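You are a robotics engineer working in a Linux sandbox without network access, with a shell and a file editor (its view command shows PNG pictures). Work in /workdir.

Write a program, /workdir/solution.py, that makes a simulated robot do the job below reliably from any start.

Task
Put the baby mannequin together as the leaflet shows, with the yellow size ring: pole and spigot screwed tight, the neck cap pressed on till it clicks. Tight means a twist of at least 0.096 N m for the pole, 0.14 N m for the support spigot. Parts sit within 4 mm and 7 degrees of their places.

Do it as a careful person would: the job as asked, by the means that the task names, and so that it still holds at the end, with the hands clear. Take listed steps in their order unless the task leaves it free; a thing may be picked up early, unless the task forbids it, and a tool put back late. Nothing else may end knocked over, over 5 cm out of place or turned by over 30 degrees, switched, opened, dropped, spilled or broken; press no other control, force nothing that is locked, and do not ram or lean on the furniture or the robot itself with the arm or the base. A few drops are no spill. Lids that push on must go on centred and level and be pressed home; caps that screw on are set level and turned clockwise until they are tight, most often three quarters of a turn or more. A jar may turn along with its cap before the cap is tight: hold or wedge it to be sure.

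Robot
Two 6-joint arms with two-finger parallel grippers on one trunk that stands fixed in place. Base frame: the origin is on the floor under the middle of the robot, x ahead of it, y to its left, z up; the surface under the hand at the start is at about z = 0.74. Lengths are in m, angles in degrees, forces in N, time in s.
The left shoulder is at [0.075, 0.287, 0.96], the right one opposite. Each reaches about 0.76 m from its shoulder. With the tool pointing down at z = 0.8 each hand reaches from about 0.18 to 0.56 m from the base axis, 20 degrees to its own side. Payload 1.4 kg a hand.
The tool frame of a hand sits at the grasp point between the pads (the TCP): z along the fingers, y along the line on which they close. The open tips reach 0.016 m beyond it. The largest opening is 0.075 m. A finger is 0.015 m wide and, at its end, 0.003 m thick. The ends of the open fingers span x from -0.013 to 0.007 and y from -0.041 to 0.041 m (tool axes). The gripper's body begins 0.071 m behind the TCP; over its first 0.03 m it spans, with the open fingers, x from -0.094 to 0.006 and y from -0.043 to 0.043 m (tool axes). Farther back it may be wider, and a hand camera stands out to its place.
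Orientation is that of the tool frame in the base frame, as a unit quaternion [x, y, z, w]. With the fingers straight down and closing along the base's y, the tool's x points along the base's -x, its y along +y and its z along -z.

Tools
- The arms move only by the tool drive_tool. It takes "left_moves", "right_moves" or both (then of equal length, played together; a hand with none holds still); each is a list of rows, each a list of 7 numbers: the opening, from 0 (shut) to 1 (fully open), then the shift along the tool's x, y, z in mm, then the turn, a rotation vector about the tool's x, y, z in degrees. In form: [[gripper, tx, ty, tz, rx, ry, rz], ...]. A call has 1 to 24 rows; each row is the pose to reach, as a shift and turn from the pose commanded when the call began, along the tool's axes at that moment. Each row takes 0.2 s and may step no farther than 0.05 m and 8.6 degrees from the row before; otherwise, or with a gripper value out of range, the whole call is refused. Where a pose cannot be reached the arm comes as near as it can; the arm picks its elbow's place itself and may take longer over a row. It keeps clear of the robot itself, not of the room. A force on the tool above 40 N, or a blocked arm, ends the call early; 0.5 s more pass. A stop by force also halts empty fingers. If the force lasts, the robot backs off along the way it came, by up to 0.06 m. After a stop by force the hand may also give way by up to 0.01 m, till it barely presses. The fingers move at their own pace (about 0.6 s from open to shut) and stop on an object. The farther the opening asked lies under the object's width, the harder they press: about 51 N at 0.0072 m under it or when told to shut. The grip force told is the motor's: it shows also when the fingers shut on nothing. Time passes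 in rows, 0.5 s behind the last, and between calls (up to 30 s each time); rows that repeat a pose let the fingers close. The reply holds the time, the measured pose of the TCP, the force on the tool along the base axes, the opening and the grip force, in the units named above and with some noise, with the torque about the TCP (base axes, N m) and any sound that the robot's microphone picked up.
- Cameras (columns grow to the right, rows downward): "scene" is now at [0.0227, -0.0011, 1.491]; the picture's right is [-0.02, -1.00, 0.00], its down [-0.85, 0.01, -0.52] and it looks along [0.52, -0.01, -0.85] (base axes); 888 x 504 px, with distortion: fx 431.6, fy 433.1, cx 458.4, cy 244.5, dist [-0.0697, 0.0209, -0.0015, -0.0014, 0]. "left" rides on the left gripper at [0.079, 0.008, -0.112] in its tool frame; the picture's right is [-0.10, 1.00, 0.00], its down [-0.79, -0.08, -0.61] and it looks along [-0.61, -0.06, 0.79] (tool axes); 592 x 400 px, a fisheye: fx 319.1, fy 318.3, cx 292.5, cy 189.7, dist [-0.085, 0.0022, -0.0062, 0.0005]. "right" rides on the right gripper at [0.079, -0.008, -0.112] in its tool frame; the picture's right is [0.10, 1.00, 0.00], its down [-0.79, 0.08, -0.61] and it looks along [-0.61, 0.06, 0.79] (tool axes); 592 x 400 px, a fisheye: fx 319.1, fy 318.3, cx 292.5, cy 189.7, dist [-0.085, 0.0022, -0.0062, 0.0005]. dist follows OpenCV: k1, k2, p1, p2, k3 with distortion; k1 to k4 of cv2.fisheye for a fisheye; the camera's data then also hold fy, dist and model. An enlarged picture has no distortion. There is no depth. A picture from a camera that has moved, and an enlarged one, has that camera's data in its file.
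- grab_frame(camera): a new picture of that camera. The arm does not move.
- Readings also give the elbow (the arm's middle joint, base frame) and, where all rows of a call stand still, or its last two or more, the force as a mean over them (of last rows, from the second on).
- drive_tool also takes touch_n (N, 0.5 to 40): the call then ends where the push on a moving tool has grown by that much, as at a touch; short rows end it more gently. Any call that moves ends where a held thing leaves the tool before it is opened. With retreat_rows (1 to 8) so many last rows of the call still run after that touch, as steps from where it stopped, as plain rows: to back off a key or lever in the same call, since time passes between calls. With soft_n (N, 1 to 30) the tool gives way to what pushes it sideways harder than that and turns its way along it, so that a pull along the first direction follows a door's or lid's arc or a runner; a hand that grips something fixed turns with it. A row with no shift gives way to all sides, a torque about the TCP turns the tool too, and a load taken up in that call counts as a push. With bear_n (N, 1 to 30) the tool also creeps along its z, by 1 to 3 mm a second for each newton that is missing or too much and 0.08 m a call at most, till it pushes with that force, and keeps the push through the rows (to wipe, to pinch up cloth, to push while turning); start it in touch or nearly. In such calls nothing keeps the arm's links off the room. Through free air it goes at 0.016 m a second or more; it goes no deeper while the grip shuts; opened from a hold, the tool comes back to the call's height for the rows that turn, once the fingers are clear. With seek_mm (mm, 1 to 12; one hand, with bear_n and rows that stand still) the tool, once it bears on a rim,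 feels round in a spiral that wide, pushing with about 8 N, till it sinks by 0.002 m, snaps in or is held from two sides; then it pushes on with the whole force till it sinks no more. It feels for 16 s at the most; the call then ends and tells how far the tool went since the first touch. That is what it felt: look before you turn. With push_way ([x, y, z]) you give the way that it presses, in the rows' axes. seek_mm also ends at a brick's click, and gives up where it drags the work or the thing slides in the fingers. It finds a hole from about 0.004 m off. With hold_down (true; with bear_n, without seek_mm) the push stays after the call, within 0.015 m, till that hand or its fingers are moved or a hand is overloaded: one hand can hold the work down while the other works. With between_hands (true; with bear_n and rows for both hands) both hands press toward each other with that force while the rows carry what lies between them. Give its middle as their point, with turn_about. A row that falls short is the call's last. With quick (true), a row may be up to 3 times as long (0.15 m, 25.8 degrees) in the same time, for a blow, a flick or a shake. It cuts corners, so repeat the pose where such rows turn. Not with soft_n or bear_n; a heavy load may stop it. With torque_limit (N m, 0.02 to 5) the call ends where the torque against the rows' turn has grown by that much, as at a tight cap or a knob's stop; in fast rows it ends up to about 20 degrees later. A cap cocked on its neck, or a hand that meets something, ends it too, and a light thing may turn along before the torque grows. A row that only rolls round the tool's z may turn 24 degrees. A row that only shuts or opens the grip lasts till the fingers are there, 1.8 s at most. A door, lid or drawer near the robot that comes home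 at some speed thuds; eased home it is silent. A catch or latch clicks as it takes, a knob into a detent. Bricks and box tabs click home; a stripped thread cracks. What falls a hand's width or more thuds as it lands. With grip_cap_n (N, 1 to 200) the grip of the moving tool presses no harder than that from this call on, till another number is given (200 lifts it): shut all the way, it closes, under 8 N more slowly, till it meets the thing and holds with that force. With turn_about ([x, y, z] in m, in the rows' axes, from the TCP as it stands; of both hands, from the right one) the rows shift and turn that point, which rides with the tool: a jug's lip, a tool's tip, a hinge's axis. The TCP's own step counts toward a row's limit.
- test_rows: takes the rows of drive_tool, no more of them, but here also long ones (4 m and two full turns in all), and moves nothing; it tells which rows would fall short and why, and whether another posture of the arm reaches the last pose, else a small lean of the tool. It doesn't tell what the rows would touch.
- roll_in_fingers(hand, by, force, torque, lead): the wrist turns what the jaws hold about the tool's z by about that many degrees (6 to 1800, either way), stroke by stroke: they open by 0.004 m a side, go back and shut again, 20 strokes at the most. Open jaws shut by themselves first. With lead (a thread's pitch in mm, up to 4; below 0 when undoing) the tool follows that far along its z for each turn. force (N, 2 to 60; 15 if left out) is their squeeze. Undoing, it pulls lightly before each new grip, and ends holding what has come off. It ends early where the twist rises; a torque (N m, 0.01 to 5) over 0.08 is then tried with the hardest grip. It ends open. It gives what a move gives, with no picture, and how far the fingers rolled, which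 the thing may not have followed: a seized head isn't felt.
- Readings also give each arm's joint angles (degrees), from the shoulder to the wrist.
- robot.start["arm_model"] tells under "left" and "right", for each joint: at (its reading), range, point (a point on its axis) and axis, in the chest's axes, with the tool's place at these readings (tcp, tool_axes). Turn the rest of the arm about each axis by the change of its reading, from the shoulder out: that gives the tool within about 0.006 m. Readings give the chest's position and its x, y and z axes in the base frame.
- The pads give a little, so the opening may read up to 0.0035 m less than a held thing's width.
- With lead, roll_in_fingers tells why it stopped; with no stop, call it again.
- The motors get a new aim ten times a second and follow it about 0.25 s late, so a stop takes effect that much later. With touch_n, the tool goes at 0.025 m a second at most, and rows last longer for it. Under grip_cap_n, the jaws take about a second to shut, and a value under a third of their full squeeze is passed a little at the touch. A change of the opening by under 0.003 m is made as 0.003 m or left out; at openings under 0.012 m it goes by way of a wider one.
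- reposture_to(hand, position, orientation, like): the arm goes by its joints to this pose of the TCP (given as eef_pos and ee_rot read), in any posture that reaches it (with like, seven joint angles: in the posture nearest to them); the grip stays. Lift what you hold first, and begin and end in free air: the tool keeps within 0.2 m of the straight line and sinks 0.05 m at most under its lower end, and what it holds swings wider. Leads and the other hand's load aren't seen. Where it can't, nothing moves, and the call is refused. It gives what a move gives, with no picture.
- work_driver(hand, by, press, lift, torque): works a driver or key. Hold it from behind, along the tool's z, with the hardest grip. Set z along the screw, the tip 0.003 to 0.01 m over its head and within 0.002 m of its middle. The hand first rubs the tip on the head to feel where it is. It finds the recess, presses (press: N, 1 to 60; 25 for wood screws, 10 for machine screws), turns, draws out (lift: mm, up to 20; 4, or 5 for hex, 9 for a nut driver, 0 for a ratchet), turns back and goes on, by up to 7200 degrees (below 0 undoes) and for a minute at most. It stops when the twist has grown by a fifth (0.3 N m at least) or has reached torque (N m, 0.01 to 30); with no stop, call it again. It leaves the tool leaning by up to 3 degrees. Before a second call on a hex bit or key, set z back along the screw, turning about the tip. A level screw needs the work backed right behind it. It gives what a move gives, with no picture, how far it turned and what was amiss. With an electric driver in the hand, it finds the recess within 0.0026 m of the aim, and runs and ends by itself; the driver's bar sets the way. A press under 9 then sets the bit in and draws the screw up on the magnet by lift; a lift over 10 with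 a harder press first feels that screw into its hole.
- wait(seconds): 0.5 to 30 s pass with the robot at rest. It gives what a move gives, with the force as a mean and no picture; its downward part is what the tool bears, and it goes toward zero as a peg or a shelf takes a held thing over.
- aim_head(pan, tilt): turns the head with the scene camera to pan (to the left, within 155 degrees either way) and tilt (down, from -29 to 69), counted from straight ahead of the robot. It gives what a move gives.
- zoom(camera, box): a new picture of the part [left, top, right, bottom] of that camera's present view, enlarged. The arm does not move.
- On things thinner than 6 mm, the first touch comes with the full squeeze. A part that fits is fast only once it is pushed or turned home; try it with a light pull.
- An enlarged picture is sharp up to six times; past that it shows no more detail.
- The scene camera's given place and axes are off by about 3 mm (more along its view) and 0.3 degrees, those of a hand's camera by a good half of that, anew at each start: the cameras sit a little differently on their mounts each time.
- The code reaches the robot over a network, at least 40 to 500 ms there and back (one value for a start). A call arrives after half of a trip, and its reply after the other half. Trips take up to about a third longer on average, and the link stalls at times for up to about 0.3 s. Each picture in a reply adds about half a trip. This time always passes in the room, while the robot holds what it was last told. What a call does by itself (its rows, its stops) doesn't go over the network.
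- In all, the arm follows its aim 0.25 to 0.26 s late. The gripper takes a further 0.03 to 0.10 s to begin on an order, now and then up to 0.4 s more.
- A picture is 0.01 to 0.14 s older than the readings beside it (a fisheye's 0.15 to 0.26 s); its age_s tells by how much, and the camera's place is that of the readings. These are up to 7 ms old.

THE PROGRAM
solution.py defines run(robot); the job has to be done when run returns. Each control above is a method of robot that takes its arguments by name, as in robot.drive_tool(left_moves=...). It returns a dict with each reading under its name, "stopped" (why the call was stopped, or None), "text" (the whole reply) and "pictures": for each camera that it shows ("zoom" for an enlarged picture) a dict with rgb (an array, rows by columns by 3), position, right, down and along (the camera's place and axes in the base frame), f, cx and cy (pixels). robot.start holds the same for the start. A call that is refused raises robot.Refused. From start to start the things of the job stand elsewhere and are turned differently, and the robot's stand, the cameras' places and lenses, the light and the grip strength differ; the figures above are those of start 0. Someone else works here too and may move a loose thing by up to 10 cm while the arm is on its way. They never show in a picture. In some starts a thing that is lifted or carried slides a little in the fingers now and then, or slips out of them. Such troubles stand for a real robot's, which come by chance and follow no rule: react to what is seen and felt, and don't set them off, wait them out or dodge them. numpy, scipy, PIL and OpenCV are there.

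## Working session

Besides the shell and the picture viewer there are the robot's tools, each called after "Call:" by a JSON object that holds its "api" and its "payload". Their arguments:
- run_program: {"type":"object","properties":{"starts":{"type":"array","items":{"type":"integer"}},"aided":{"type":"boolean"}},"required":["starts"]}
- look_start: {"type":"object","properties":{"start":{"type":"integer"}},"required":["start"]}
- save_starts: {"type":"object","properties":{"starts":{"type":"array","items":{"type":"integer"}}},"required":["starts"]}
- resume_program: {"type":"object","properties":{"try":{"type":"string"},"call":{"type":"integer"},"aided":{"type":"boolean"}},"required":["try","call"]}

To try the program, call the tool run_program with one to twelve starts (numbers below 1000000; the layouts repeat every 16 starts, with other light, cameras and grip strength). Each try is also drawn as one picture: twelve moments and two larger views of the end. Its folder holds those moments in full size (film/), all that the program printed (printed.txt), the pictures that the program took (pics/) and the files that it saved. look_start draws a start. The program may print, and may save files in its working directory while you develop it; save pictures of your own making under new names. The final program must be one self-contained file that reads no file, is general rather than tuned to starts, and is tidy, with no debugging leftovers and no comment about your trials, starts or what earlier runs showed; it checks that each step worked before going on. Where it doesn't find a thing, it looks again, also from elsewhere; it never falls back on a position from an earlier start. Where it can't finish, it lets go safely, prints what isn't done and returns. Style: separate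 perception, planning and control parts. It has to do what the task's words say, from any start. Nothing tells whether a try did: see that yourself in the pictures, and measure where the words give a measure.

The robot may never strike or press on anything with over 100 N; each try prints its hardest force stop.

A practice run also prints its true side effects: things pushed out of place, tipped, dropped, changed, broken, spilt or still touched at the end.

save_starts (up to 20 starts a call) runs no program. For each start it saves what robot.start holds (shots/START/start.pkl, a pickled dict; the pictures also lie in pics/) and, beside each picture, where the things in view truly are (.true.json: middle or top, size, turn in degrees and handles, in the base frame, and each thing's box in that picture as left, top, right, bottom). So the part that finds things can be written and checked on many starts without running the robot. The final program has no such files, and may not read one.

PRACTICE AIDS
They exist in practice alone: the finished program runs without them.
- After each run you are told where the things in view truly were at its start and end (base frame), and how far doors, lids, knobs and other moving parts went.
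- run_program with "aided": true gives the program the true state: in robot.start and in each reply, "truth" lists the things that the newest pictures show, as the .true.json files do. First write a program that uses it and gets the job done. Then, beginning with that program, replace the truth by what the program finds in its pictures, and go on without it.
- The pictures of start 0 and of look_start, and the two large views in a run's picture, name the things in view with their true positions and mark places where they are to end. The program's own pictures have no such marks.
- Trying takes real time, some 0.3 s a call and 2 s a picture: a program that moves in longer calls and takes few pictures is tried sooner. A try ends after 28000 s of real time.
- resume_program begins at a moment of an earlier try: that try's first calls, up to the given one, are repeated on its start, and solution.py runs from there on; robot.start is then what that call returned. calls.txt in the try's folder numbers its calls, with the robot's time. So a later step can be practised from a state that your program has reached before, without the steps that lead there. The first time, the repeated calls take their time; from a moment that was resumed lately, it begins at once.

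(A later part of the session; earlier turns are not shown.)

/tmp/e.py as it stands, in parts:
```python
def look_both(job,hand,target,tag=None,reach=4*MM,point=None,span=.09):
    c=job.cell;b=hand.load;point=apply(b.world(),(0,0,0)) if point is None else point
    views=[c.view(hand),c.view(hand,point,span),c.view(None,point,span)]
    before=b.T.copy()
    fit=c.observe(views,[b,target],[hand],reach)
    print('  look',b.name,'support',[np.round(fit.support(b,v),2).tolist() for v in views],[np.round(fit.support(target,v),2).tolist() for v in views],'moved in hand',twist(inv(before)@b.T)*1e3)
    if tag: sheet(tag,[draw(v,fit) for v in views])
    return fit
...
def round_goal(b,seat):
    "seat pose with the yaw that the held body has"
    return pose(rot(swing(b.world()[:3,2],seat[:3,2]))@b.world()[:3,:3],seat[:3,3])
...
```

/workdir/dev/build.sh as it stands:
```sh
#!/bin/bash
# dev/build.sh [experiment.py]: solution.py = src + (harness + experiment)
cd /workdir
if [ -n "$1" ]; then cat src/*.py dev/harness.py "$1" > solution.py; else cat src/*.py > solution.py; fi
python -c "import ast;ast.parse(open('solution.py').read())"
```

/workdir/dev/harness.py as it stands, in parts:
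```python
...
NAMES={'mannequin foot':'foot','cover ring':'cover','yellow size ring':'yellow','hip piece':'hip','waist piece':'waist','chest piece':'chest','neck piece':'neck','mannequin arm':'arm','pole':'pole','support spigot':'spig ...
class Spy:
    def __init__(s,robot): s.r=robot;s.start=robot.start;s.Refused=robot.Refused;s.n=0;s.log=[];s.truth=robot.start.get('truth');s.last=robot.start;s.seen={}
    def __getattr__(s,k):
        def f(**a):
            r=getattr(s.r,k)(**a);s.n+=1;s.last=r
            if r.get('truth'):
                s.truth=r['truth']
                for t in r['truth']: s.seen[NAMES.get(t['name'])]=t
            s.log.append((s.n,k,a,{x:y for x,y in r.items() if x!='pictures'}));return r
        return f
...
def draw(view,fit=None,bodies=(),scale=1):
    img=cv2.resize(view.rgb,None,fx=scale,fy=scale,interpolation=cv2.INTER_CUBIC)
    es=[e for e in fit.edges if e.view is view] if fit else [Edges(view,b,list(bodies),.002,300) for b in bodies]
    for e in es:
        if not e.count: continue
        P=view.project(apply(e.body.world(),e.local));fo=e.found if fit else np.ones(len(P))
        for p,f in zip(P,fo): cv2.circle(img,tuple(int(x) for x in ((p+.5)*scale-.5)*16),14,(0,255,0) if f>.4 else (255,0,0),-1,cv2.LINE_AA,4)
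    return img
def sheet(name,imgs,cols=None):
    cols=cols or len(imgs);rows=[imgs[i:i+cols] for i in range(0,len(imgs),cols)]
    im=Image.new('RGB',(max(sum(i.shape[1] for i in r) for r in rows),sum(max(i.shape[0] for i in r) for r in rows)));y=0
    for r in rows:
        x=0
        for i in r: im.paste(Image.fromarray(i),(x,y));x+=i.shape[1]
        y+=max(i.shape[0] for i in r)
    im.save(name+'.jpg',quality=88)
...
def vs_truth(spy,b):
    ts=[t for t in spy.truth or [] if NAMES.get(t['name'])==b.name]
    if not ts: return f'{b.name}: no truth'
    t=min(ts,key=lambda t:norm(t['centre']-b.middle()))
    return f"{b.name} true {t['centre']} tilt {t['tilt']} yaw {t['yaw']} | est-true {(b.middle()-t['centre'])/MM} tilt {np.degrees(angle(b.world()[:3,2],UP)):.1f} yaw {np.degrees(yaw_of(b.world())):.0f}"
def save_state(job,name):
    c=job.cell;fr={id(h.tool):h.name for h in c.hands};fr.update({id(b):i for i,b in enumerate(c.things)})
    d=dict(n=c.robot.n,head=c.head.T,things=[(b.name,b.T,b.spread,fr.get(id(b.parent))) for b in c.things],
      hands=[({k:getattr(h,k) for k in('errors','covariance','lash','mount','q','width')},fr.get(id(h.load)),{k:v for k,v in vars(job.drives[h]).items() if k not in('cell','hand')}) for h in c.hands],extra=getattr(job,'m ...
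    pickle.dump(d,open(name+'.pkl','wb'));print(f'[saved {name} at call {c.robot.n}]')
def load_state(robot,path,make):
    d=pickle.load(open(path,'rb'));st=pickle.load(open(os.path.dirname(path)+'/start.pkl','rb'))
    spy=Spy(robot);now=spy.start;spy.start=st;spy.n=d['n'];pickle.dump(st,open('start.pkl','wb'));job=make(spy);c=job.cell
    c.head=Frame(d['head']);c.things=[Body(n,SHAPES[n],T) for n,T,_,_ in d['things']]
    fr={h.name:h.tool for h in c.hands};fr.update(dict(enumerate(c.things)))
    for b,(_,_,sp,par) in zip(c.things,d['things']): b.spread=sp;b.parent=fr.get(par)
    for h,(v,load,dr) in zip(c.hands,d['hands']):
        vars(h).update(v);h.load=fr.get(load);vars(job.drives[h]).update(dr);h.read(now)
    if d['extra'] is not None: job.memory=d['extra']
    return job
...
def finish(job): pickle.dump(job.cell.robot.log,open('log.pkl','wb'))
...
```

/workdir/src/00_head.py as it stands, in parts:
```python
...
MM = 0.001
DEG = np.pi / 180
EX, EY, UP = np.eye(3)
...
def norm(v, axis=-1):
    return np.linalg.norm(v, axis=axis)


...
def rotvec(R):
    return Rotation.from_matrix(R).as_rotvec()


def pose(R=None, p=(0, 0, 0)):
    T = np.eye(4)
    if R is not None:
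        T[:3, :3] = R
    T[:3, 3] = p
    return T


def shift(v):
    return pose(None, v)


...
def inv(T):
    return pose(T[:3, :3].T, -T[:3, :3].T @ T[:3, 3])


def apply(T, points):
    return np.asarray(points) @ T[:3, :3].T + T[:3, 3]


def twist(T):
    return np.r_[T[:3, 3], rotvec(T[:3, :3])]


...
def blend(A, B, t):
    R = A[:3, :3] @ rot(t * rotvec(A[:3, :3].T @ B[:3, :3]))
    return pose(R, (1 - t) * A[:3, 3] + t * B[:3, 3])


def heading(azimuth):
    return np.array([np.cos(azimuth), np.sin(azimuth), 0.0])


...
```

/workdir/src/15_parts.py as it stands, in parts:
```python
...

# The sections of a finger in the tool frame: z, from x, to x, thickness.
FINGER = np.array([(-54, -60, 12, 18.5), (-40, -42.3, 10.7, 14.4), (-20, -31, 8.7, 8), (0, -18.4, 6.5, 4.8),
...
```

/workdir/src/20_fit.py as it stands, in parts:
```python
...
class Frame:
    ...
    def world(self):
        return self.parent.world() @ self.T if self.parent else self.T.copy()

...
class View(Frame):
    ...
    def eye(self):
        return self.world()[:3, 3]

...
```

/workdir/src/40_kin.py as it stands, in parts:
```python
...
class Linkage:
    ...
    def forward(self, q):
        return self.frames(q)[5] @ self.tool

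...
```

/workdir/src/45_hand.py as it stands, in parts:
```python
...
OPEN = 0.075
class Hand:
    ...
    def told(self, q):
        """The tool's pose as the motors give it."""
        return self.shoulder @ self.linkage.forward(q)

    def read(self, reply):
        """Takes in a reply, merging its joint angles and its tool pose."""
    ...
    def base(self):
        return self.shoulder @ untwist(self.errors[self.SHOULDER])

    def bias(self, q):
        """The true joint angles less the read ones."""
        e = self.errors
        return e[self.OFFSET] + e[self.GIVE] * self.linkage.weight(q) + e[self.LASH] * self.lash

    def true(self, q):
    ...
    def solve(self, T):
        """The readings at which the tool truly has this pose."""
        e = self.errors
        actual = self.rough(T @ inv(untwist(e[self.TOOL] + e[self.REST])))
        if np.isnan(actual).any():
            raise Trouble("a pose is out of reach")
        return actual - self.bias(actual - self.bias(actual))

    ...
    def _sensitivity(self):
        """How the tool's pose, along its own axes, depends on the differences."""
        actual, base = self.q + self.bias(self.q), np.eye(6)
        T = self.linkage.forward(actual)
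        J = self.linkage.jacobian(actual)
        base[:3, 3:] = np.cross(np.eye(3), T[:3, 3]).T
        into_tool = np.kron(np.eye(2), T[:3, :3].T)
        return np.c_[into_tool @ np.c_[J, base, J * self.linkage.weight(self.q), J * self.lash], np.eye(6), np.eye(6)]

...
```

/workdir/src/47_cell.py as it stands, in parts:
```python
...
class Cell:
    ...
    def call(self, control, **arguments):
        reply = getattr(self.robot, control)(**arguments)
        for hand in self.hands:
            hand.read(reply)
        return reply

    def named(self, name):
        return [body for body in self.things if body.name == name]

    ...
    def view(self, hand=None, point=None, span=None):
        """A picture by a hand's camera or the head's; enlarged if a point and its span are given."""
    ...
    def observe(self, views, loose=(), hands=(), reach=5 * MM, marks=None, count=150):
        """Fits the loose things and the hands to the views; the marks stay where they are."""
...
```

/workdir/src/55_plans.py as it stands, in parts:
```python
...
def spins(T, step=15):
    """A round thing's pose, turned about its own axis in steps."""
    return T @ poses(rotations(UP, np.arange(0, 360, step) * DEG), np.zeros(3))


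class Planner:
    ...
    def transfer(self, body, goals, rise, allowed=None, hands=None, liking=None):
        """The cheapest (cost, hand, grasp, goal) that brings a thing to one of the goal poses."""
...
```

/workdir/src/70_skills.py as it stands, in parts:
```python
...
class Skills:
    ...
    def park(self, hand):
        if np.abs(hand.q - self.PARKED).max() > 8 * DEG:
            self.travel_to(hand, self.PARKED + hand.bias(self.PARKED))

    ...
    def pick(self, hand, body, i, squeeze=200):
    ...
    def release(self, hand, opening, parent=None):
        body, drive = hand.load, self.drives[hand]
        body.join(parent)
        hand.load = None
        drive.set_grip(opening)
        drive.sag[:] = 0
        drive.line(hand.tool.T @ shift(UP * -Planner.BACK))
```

```bash
cd /workdir
cat > src/60_motion.py <<'E'

# ======================================================================================
# Control: moving the arms
# ======================================================================================

class Drive:
    """Moves one arm, making up for the friction and the softness of its joints."""
    STIFFNESS = np.array([80, 80, 80, 10, 10, 10.0])
    PLAY = np.array([0.35, 1.4, 1.0, 1.35, 1.0, 1.05]) * DEG
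    TAP = np.array([0.75, 1.8, 1.55, 1.7, 1.25, 1.2]) * DEG

    def __init__(self, cell, hand):
        self.cell, self.hand = cell, hand
        self.aim, self.drift, self.grip = hand.q.copy(), np.zeros(6), 1.0
        self.taps = np.array([self.TAP, self.TAP])

    def rows(self, rows, **options):
        return self.cell.call("drive_tool", **{self.hand.name + "_moves": rows}, **options)

    def sag(self, q):
        return self.drift - self.hand.load_torque(q) / self.STIFFNESS

    def command(self, postures, **options):
        """Sends the motors through these postures, one a row."""
        postures = np.clip(postures, self.hand.linkage.low, self.hand.linkage.high)
        marks = [self.aim]
        for q in postures:
            step = twist(inv(self.hand.told(marks[-1])) @ self.hand.told(q))
            count = int(max(norm(step[:3]) / 0.046, norm(step[3:]) / (8 * DEG))) + 1
            marks += list(np.linspace(marks[-1], q, count + 1)[1:])
        for i in range(1, len(marks), 24):
            back = inv(self.hand.told(self.aim))
            steps = [twist(back @ self.hand.told(q)) for q in marks[i:i + 24]]
            reply = self.rows([[self.grip, *(s[:3] / MM).tolist(), *(s[3:] / DEG).tolist()] for s in steps],
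                              **options)
            self.aim = marks[i:i + 24][-1]
            if reply["stopped"]:
                self.aim = self.hand.q + self.sag(self.hand.q)
                break
        return reply

    def led(self, marks):
        """The aims that take the joints through these postures, each led by its friction."""
        lead, leads = np.zeros(6), []
        for step in np.diff(marks, axis=0):
            lead = np.clip(lead + step / (0.15 * DEG), -1, 1)
            leads.append(lead * self.PLAY)
        return np.array([q + self.sag(q) for q in marks[1:]]) + leads, leads[-1]

    def follow(self, postures, pace=0.03, **options):
        """Moves through read postures by so much a row."""
        marks = [self.hand.q]
        for q in postures:
            step = twist(inv(self.hand.told(marks[-1])) @ self.hand.told(q))
            size = max(norm(step[:3]), 0.22 * norm(step[3:]), 0.15 * np.abs(q - marks[-1]).max())
            marks += list(np.linspace(marks[-1], q, int(size / pace) + 2)[1:])
        aims, lead = self.led(np.array(marks))
        reply = self.command([*aims, aims[-1], aims[-1], aims[-1] - lead], **options)
        if not reply["stopped"]:
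            miss = np.clip(marks[-1] - self.hand.q, -2 * DEG, 2 * DEG)
            self.drift += np.abs(lead / self.PLAY) * (0.1 * miss + 0.6 * (miss - np.clip(miss, -0.8 * DEG, 0.8 * DEG)))
        return reply

    def straight(self, T, pace):
        start = self.hand.tool.T
        step = twist(inv(start) @ T)
        count = int(max(norm(step[:3]), 0.22 * norm(step[3:])) / pace) + 1
        return [self.hand.solve(blend(start, T, t)) for t in np.arange(1, count + 1) / count]

    def line(self, T, pace=0.01, **options):
        """Moves the tool straight to a true pose."""
        return self.follow(self.straight(T, pace), 1.5 * pace, **options)

    def tap(self, wanted):
        """Moves the joints by small angles with one short pulse, and learns how hard that takes."""
        before, joints = self.hand.q, np.arange(6)
        way = np.sign(wanted) * (np.abs(wanted) > 0.03 * DEG)
        side = (way > 0).astype(int)
        size = self.taps[side, joints] + np.minimum(np.abs(wanted), 0.8 * DEG) / 0.6
        rest = before + self.sag(before)
        self.command([rest + way * size, rest + wanted.clip(-0.3 * DEG, 0.3 * DEG) * np.abs(way)])
        went = (self.hand.q - before) * way
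        seen = np.where(went > 0.07 * DEG, size - went / 0.6, np.maximum(size, self.taps[side, joints] + 0.15 * DEG))
        self.taps[side, joints] += np.abs(way) * 0.75 * (seen - self.taps[side, joints])
        self.taps = self.taps.clip(0.3 * self.TAP, 2 * self.TAP)

    def trim(self, T, point=(0, 0, 0), within=1.0 * MM, tries=8):
        """Taps the joints till this point of the tool is near its place in the true pose."""
        for _ in range(tries):
            miss = apply(T, point) - apply(self.hand.tool.T, point)
            askew = rotvec(T[:3, :3] @ self.hand.tool.T[:3, :3].T)
            if norm(miss) < within and norm(askew) < 1.2 * DEG:
                return True
            A = self.hand.jacobian(point) / np.repeat([0.3 * MM, 0.5 * DEG], 3)[:, None]
            b = np.r_[miss / (0.3 * MM), askew / (0.5 * DEG)]
            self.tap(np.linalg.solve(A.T @ A + np.diag((np.array([1, 0.6, 0.6, 2, 2, 2]) * DEG / 4) ** -2), A.T @ b))
        return False

    def landing(self, point, mouth):
        """Lowered by the shoulder alone: the turn to the mouth's level, the miss there, its slopes."""
        J = self.hand.jacobian(point)[:3]
        gap = mouth - apply(self.hand.tool.T, point)
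        slant = J[:2, 1] / J[2, 1]
        return gap[2] / J[2, 1], gap[:2] - slant * gap[2], J[:2] - np.outer(slant, J[2])

    def steer(self, point, mouth, within=0.25 * MM, tries=10):
        """Taps the finer joints till the shoulder's arc would take the point to the mouth."""
        ease = np.array([0.2, 0, 0.05, 1, 1, 0.5])
        for _ in range(tries):
            _, miss, A = self.landing(point, mouth)
            if norm(miss) < within:
                return True
            self.tap(ease * (A.T @ np.linalg.solve((A * ease) @ A.T, miss)))
        return False

    def force_aim(self, point, force):
        """What to add to the motors' aim so that this point of the tool pushes with a force."""
        return self.hand.jacobian(point)[:3].T @ force / self.STIFFNESS

    def lower(self, point, mouth, beyond=0.7 * DEG):
        """Lowers the point onto the mouth by the shoulder alone, till it enters or bears lightly."""
        travel = self.landing(point, mouth)[0] + beyond
        q = self.hand.q
        brace = np.clip(self.force_aim(point, -2 * UP), -0.55 * self.PLAY, 0.55 * self.PLAY)
        brace[1] = self.PLAY[1]
        steps = np.linspace(0, travel, int(abs(travel) / (0.2 * DEG)) + 2)
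        return self.command([q + self.sag(q) + brace + np.eye(6)[1] * s for s in [*steps, travel]])

    def push(self, point, force, T=None, stir=0.0):
        """Pushes with a force, on the way to a true pose if given, and stirs the wrist meanwhile."""
        q = self.hand.q
        aims = [q + self.sag(q)] if T is None else list(self.led(np.array([q, *self.straight(T, 2 * MM)]))[0])
        extra = self.force_aim(point, force)
        aims += [aims[-1] + extra * s for s in np.linspace(0, 1, int(norm(force) / 2) + 2)[1:]]
        if stir:
            across = np.linalg.svd(force[None])[2][1:]
            rest = aims[-1]
            for k, size in enumerate(np.r_[0.5, np.linspace(stir and 1, 0.3, 15)]):
                aims.append(rest + self.force_aim(point, stir * size * heading(k * 1.3)[:2] @ across))
            aims.append(rest)
        return self.command([*aims, aims[-1]])

    def relax(self):
        return self.command([self.hand.q + self.sag(self.hand.q)] * 2)

    def set_grip(self, opening, **options):
        self.grip = float(np.clip(opening / OPEN, 0, 1))
        return self.rows([[self.grip, 0, 0, 0, 0, 0, 0]], **options)
E
python - <<'E'
s=open('/workdir/src/45_hand.py').read()
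s=s.replace('''        return e[self.OFFSET] + e[self.GIVE] * self.linkage.weight(q) + e[self.LASH] * self.lash
''','''        return e[self.OFFSET] + e[self.GIVE] * self.torque(q) + e[self.LASH] * self.lash

    def torque(self, q):
        return self.linkage.weight(q) + self.load_torque(q)

    def load_torque(self, q):
        """What the weight of the thing held puts on the joints."""
        if self.load is None:
            return np.zeros(6)
        lever = self.linkage.forward(q)[:3, :3] @ apply(self.load.T, self.load.shape.centre)
        weight = -9.81 * MASSES[self.load.name] * UP
        return self.linkage.jacobian(q).T @ np.r_[weight, np.cross(lever, weight)]

    def jacobian(self, point):
        """How a point of the tool shifts, and how the tool turns, with each joint."""
        J = np.kron(np.eye(2), self.base()[:3, :3]) @ self.linkage.jacobian(self.q + self.bias(self.q))
        J[:3] += np.cross(J[3:].T, self.tool.T[:3, :3] @ np.asarray(point, float)).T
        return J
''').replace("J * self.linkage.weight(self.q)","J * self.torque(self.q)")
open('/workdir/src/45_hand.py','w').write(s)
s=open('/workdir/src/15_parts.py').read()
s=s.replace('''# The sections of a finger''','''MASSES = {"foot": 0.8, "cover": 0.05, "pole": 0.05, "yellow": 0.01, "spigot": 0.05, "hip": 0.2, "waist": 0.15,
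          "chest": 0.2, "arm": 0.05, "neck": 0.02, "cap": 0.02}

# The sections of a finger''')
open('/workdir/src/15_parts.py','w').write(s)
s=open('/workdir/src/70_skills.py').read()
s=s.replace("        drive.sag[:] = 0\n","")
open('/workdir/src/70_skills.py','w').write(s)
s=open('/workdir/dev/harness.py').read()
s=s.replace("class Spy:","""_out=open('out.txt','w');_print=print
def print(*a): _print(*[np.round(x,2) if isinstance(x,(float,np.floating)) else x for x in a],file=_out,flush=True)
class Spy:""").replace("vars(job.drives[h]).update(dr)","vars(job.drives[h]).update({k:x for k,x in dr.items() if k in vars(job.drives[h])})")
open('/workdir/dev/harness.py','w').write(s)
E
cat >> exp/e1.py <<'E'
def insert_trial(job,hand,target,mouth_z,depth,tag=None,point=(0,0,0),force=4,stay=False):
    c=job.cell;b=hand.load;d=job.drives[hand];n0=c.robot.n
    def rel(): return apply(inv(target.world()),apply(b.world(),point))/MM-(0,0,mouth_z)
    def look(tag=None):
        p=apply(b.world(),point);views=[c.view(hand),c.view(hand,p,.08)];fit=c.observe(views,[b,target],[hand],2.5*MM)
        if tag: sheet(tag,[draw(v,fit) for v in views])
    seat=round_goal(b,target.world()@shift(UP*mouth_z*MM))
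    d.line(shift(UP*.006)@seat@inv(b.T));msg=f'hover {rel()}'
    for k in range(4):
        look(tag and tag+'_a');pt=apply(b.T,point);mouth=apply(target.world(),(0,0,mouth_z*MM))
        miss=d.landing(pt,mouth)[1];msg+=f' miss {miss/MM}'
        if norm(miss)<.3*MM or k==3: break
        n=c.robot.n;d.steer(pt,mouth);msg+=f' taps {c.robot.n-n}'
    msg+=f' at {rel()}';d.lower(pt,mouth);msg+=f' lowered {rel()}';look(tag and tag+'_b');msg+=f' seen {rel()}'
    ok=rel()[2]<-1.5
    if not ok:
        d.push(pt,-2.5*UP,None,3.);msg+=f' stirred {rel()}';look();msg+=f' seen {rel()}';ok=rel()[2]<-1.5
    if ok:
        d.push(pt,-force*UP,round_goal(b,target.world()@shift(UP*(mouth_z-depth)*MM))@inv(b.T));msg+=f' pushed {rel()}';look(tag and tag+'_c');msg+=f' seen {rel()}'
    print('trial',ok,c.robot.n-n0,msg)
    if not(ok and stay): d.line(shift(UP*(.012-rel()[2]*MM))@hand.tool.T,.004)
    return ok
E
cat exp/e1.py > /tmp/e.py; cat >> /tmp/e.py <<'E'
def run(robot):
    job=load_state(robot,'/workdir/runs/012_start0/calibrated.pkl',Skills);c=job.cell
    try:
        foot=c.named('foot')[0];b=c.named('cover')[0]
        seat=foot.world()@shift(UP*9*MM)
        t=time.time();cost,hand,i,goal=job.planner.transfer(b,spins(seat),0.04);print('plan',cost,hand.name,i,time.time()-t)
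        job.pick(hand,b,i);print(vs_truth(c.robot,b))
        job.travel(hand,shift(UP*.04)@goal@inv(b.T));look_both(job,hand,foot)
        for k in range(8): insert_trial(job,hand,foot,20,11,stay=k==7)
        print(job.drives[hand].taps/DEG,job.drives[hand].drift/DEG)
        job.drives[hand].relax();job.release(hand,.075,foot);job.park(hand);c.view();print(vs_truth(c.robot,b))
        save_state(job,'cover_done')
    finally: finish(job)
E
dev/build.sh /tmp/e.py
```

```text
(no output)
```

Call:
{"api": "resume_program", "payload": {"try": "012_start0", "call": 38, "aided": true}}

```text
start 0: the program ran to its end; ended at 316 s after 219 calls; force stops 0; side effects: none; picture: runs/015_start0/film.png
truly, at the start (base frame, m): mannequin foot middle [0.409, 0.007, 0.756], turned 81.0 degrees; cover ring middle [0.497, -0.16, 0.746], turned -68.0 degrees; yellow size ring middle [0.408, -0.484, 0.749], turned 152.0 degrees; hip piece middle [0.462, 0.229, 0.807], turned -91.0 degrees; waist piece middle [0.61, 0.21, 0.787], turned 86.0 degrees; chest piece middle [0.45, 0.413, 0.809], turned 167.0 degrees; neck piece middle [0.362, -0.368, 0.761], turned 148.0 degrees; mannequin arm middle [0.601, -0.433, 0.763], turned 52.0 degrees; mannequin arm middle [0.546, 0.045, 0.762], turned -38.0 degrees; pole middle [0.419, -0.164, 0.749], turned -9.0 degrees; support spigot middle [0.61, -0.113, 0.752], turned 59.0 degrees; neck cap middle [0.511, -0.36, 0.753], turned -85.0 degrees; peg board middle [0.36, -0.222, 0.752], turned -83.0 degrees; blue size ring middle [0.472, -0.29, 0.749], turned -90.0 degrees; arm holder middle [0.63, -0.234, 0.817], turned -88.0 degrees
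truly, at the end (base frame, m): mannequin foot middle [0.409, 0.007, 0.756], turned 81.0 degrees; cover ring middle [0.408, 0.008, 0.756], turned 172.0 degrees; yellow size ring middle [0.408, -0.484, 0.749], turned 152.0 degrees; hip piece middle [0.462, 0.229, 0.807], turned -91.0 degrees; waist piece middle [0.61, 0.21, 0.787], turned 86.0 degrees; chest piece middle [0.45, 0.413, 0.809], turned 167.0 degrees; neck piece middle [0.362, -0.368, 0.761], turned 148.0 degrees; mannequin arm middle [0.601, -0.433, 0.763], turned 52.0 degrees; mannequin arm middle [0.546, 0.045, 0.762], turned -38.0 degrees; pole middle [0.419, -0.164, 0.749], turned -9.0 degrees; support spigot middle [0.61, -0.113, 0.752], turned 59.0 degrees; neck cap middle [0.511, -0.36, 0.753], turned -85.0 degrees; peg board middle [0.36, -0.222, 0.752], turned -83.0 degrees; blue size ring middle [0.472, -0.29, 0.749], turned -90.0 degrees
```

```bash
cd /workdir; cat runs/015_start0/out.txt
```

```text
plan 1.08 right 163 4.59
pick look (np.float64(0.6718294923100955), np.float64(188.4481725929818)) (np.float64(0.7532742647499066), np.float64(572.488441209929))
pick look (np.float64(0.6766935930009218), np.float64(188.45916565075672)) (np.float64(0.7500429786385565), np.float64(547.5313744061463))
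before trim [ -1.32   2.27  -3.33 -10.88   0.25   3.64]
after trim [ 0.48 -0.23  1.   -3.18 -0.08 -0.39]
width 49.0 54.0 50.8
cover true [0.491, -0.162, 0.778] tilt 1 yaw -60.0 | est-true [-0.42  0.74 -0.47] tilt 0.9 yaw -68
  look cover support [[0.58, 79.95], [0.66, 97.47], [0.0, 0.0]] [[0.85, 79.31], [0.73, 16.83], [0.43, 6.91]] moved in hand [  0.6    0.18   0.66   0.77 -10.64  -2.49]
trial True 27 hover [ 0.75 -1.03  9.75] miss [0.92 3.35] taps 10 miss [0.32 0.57] taps 1 miss [-0.05  0.02] at [ 5.85 -2.96 14.82] lowered [-0.33  0.5  -1.06] seen [-0.44  0.2  -0.86] stirred [-0.11  0.12 -2.47] seen [ 0.05  0.22 -2.46] pushed [  0.81   0.79 -10.18] seen [ 0.25  0.16 -8.77]
trial False 26 hover [-0.78 -0.05  2.  ] miss [0.77 0.48] taps 6 miss [-0.28  0.28] taps 7 miss [0.24 0.1 ] at [ 0.39 -0.04  1.22] lowered [-0.1   0.43 -0.24] seen [-0.25  0.4  -0.52] stirred [ 0.77  0.48 -0.46] seen [ 0.46  0.37 -0.75]
trial False 33 hover [0.39 0.44 4.96] miss [1.61 1.48] taps 4 miss [-0.28  0.67] taps 9 miss [ 1.15 -1.67] taps 5 miss [-0.71  0.99] at [ 2.21 -2.41  7.39] lowered [ 0.55 -1.15  2.59] seen [ 0.42 -1.4   2.77] stirred [ 0.91 -0.05  2.07] seen [0.49 0.17 1.61]
trial False 20 hover [ 1.65 -0.75  6.25] miss [0.86 0.71] taps 9 miss [-0.05 -0.13] at [ 3.13 -1.53  7.22] lowered [ 1.54 -0.45  2.56] seen [ 1.5  -0.5   2.69] stirred [0.96 0.39 2.66] seen [0.88 0.49 2.45]
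trial False 16 hover [-0.85  1.92  3.92] miss [3.11 1.28] taps 2 miss [-0.21  0.65] taps 1 miss [ 0.02 -0.09] at [ 1.91 -0.89  4.31] lowered [ 1.98 -0.7   3.42] seen [ 1.92 -0.77  3.79] stirred [2.96 0.97 3.15] seen [2.98 0.92 3.1 ]
trial False 26 hover [ 3.21 -1.58  9.69] miss [0.69 0.32] taps 9 miss [-0.29 -0.21] taps 4 miss [-0.13 -0.04] at [ 4.48 -2.37 10.89] lowered [0.84 0.01 2.14] seen [ 0.63 -0.09  2.13] stirred [0.81 0.31 0.99] seen [0.32 0.33 0.51]
trial False 24 hover [-0.67  1.24  9.8 ] miss [4.29 3.93] taps 4 miss [-0.7  0.3] taps 2 miss [ 0.18 -0.37] taps 3 miss [-0.04 -0.11] at [ 4.68 -2.36 11.26] lowered [1.56 0.   2.38] seen [ 1.27 -0.26  2.42] stirred [0.9  0.35 2.3 ] seen [0.67 0.46 2.2 ]
trial False 15 hover [-0.28  0.5   4.69] miss [2.18 1.89] taps 4 miss [ 0.19 -0.03] at [ 1.99 -0.83  4.77] lowered [ 1.71 -0.11  3.01] seen [ 1.64 -0.34  3.2 ] stirred [1.59 0.22 3.25] seen [1.6  0.31 2.99]
[[1.17 1.92 1.13 1.69 1.48 1.35]
 [1.11 2.03 1.26 1.34 1.43 1.29]] [ 0.02 -0.58 -0.16  0.11 -0.06  0.06]
cover true [0.408, 0.008, 0.756] tilt 0 yaw 172.0 | est-true [-0.83 -0.38 19.13] tilt 0.7 yaw 156
[saved cover_done at call 257]
```

```bash
cd /workdir && wc -l src/*.py dev/*.py exp/*.py && cat dev/build.sh
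```

```text
   99 src/00_head.py
  112 src/10_shapes.py
   83 src/15_parts.py
  255 src/20_fit.py
   91 src/40_kin.py
  177 src/45_hand.py
   80 src/47_cell.py
  105 src/50_room.py
   40 src/52_grasps.py
   67 src/55_plans.py
  148 src/60_motion.py
   68 src/70_skills.py
   39 dev/errfit.py
   93 dev/harness.py
   70 dev/kin0.py
   27 dev/lib.py
   16 dev/mont.py
  104 dev/shapefit.py
   12 dev/world010.py
   47 exp/e1.py
 1733 total
#!/bin/bash
# dev/build.sh [experiment.py]: solution.py = src + (harness + experiment)
cd /workdir
if [ -n "$1" ]; then cat src/*.py dev/harness.py "$1" > solution.py; else cat src/*.py > solution.py; fi
python -c "import ast;ast.parse(open('solution.py').read())"
```

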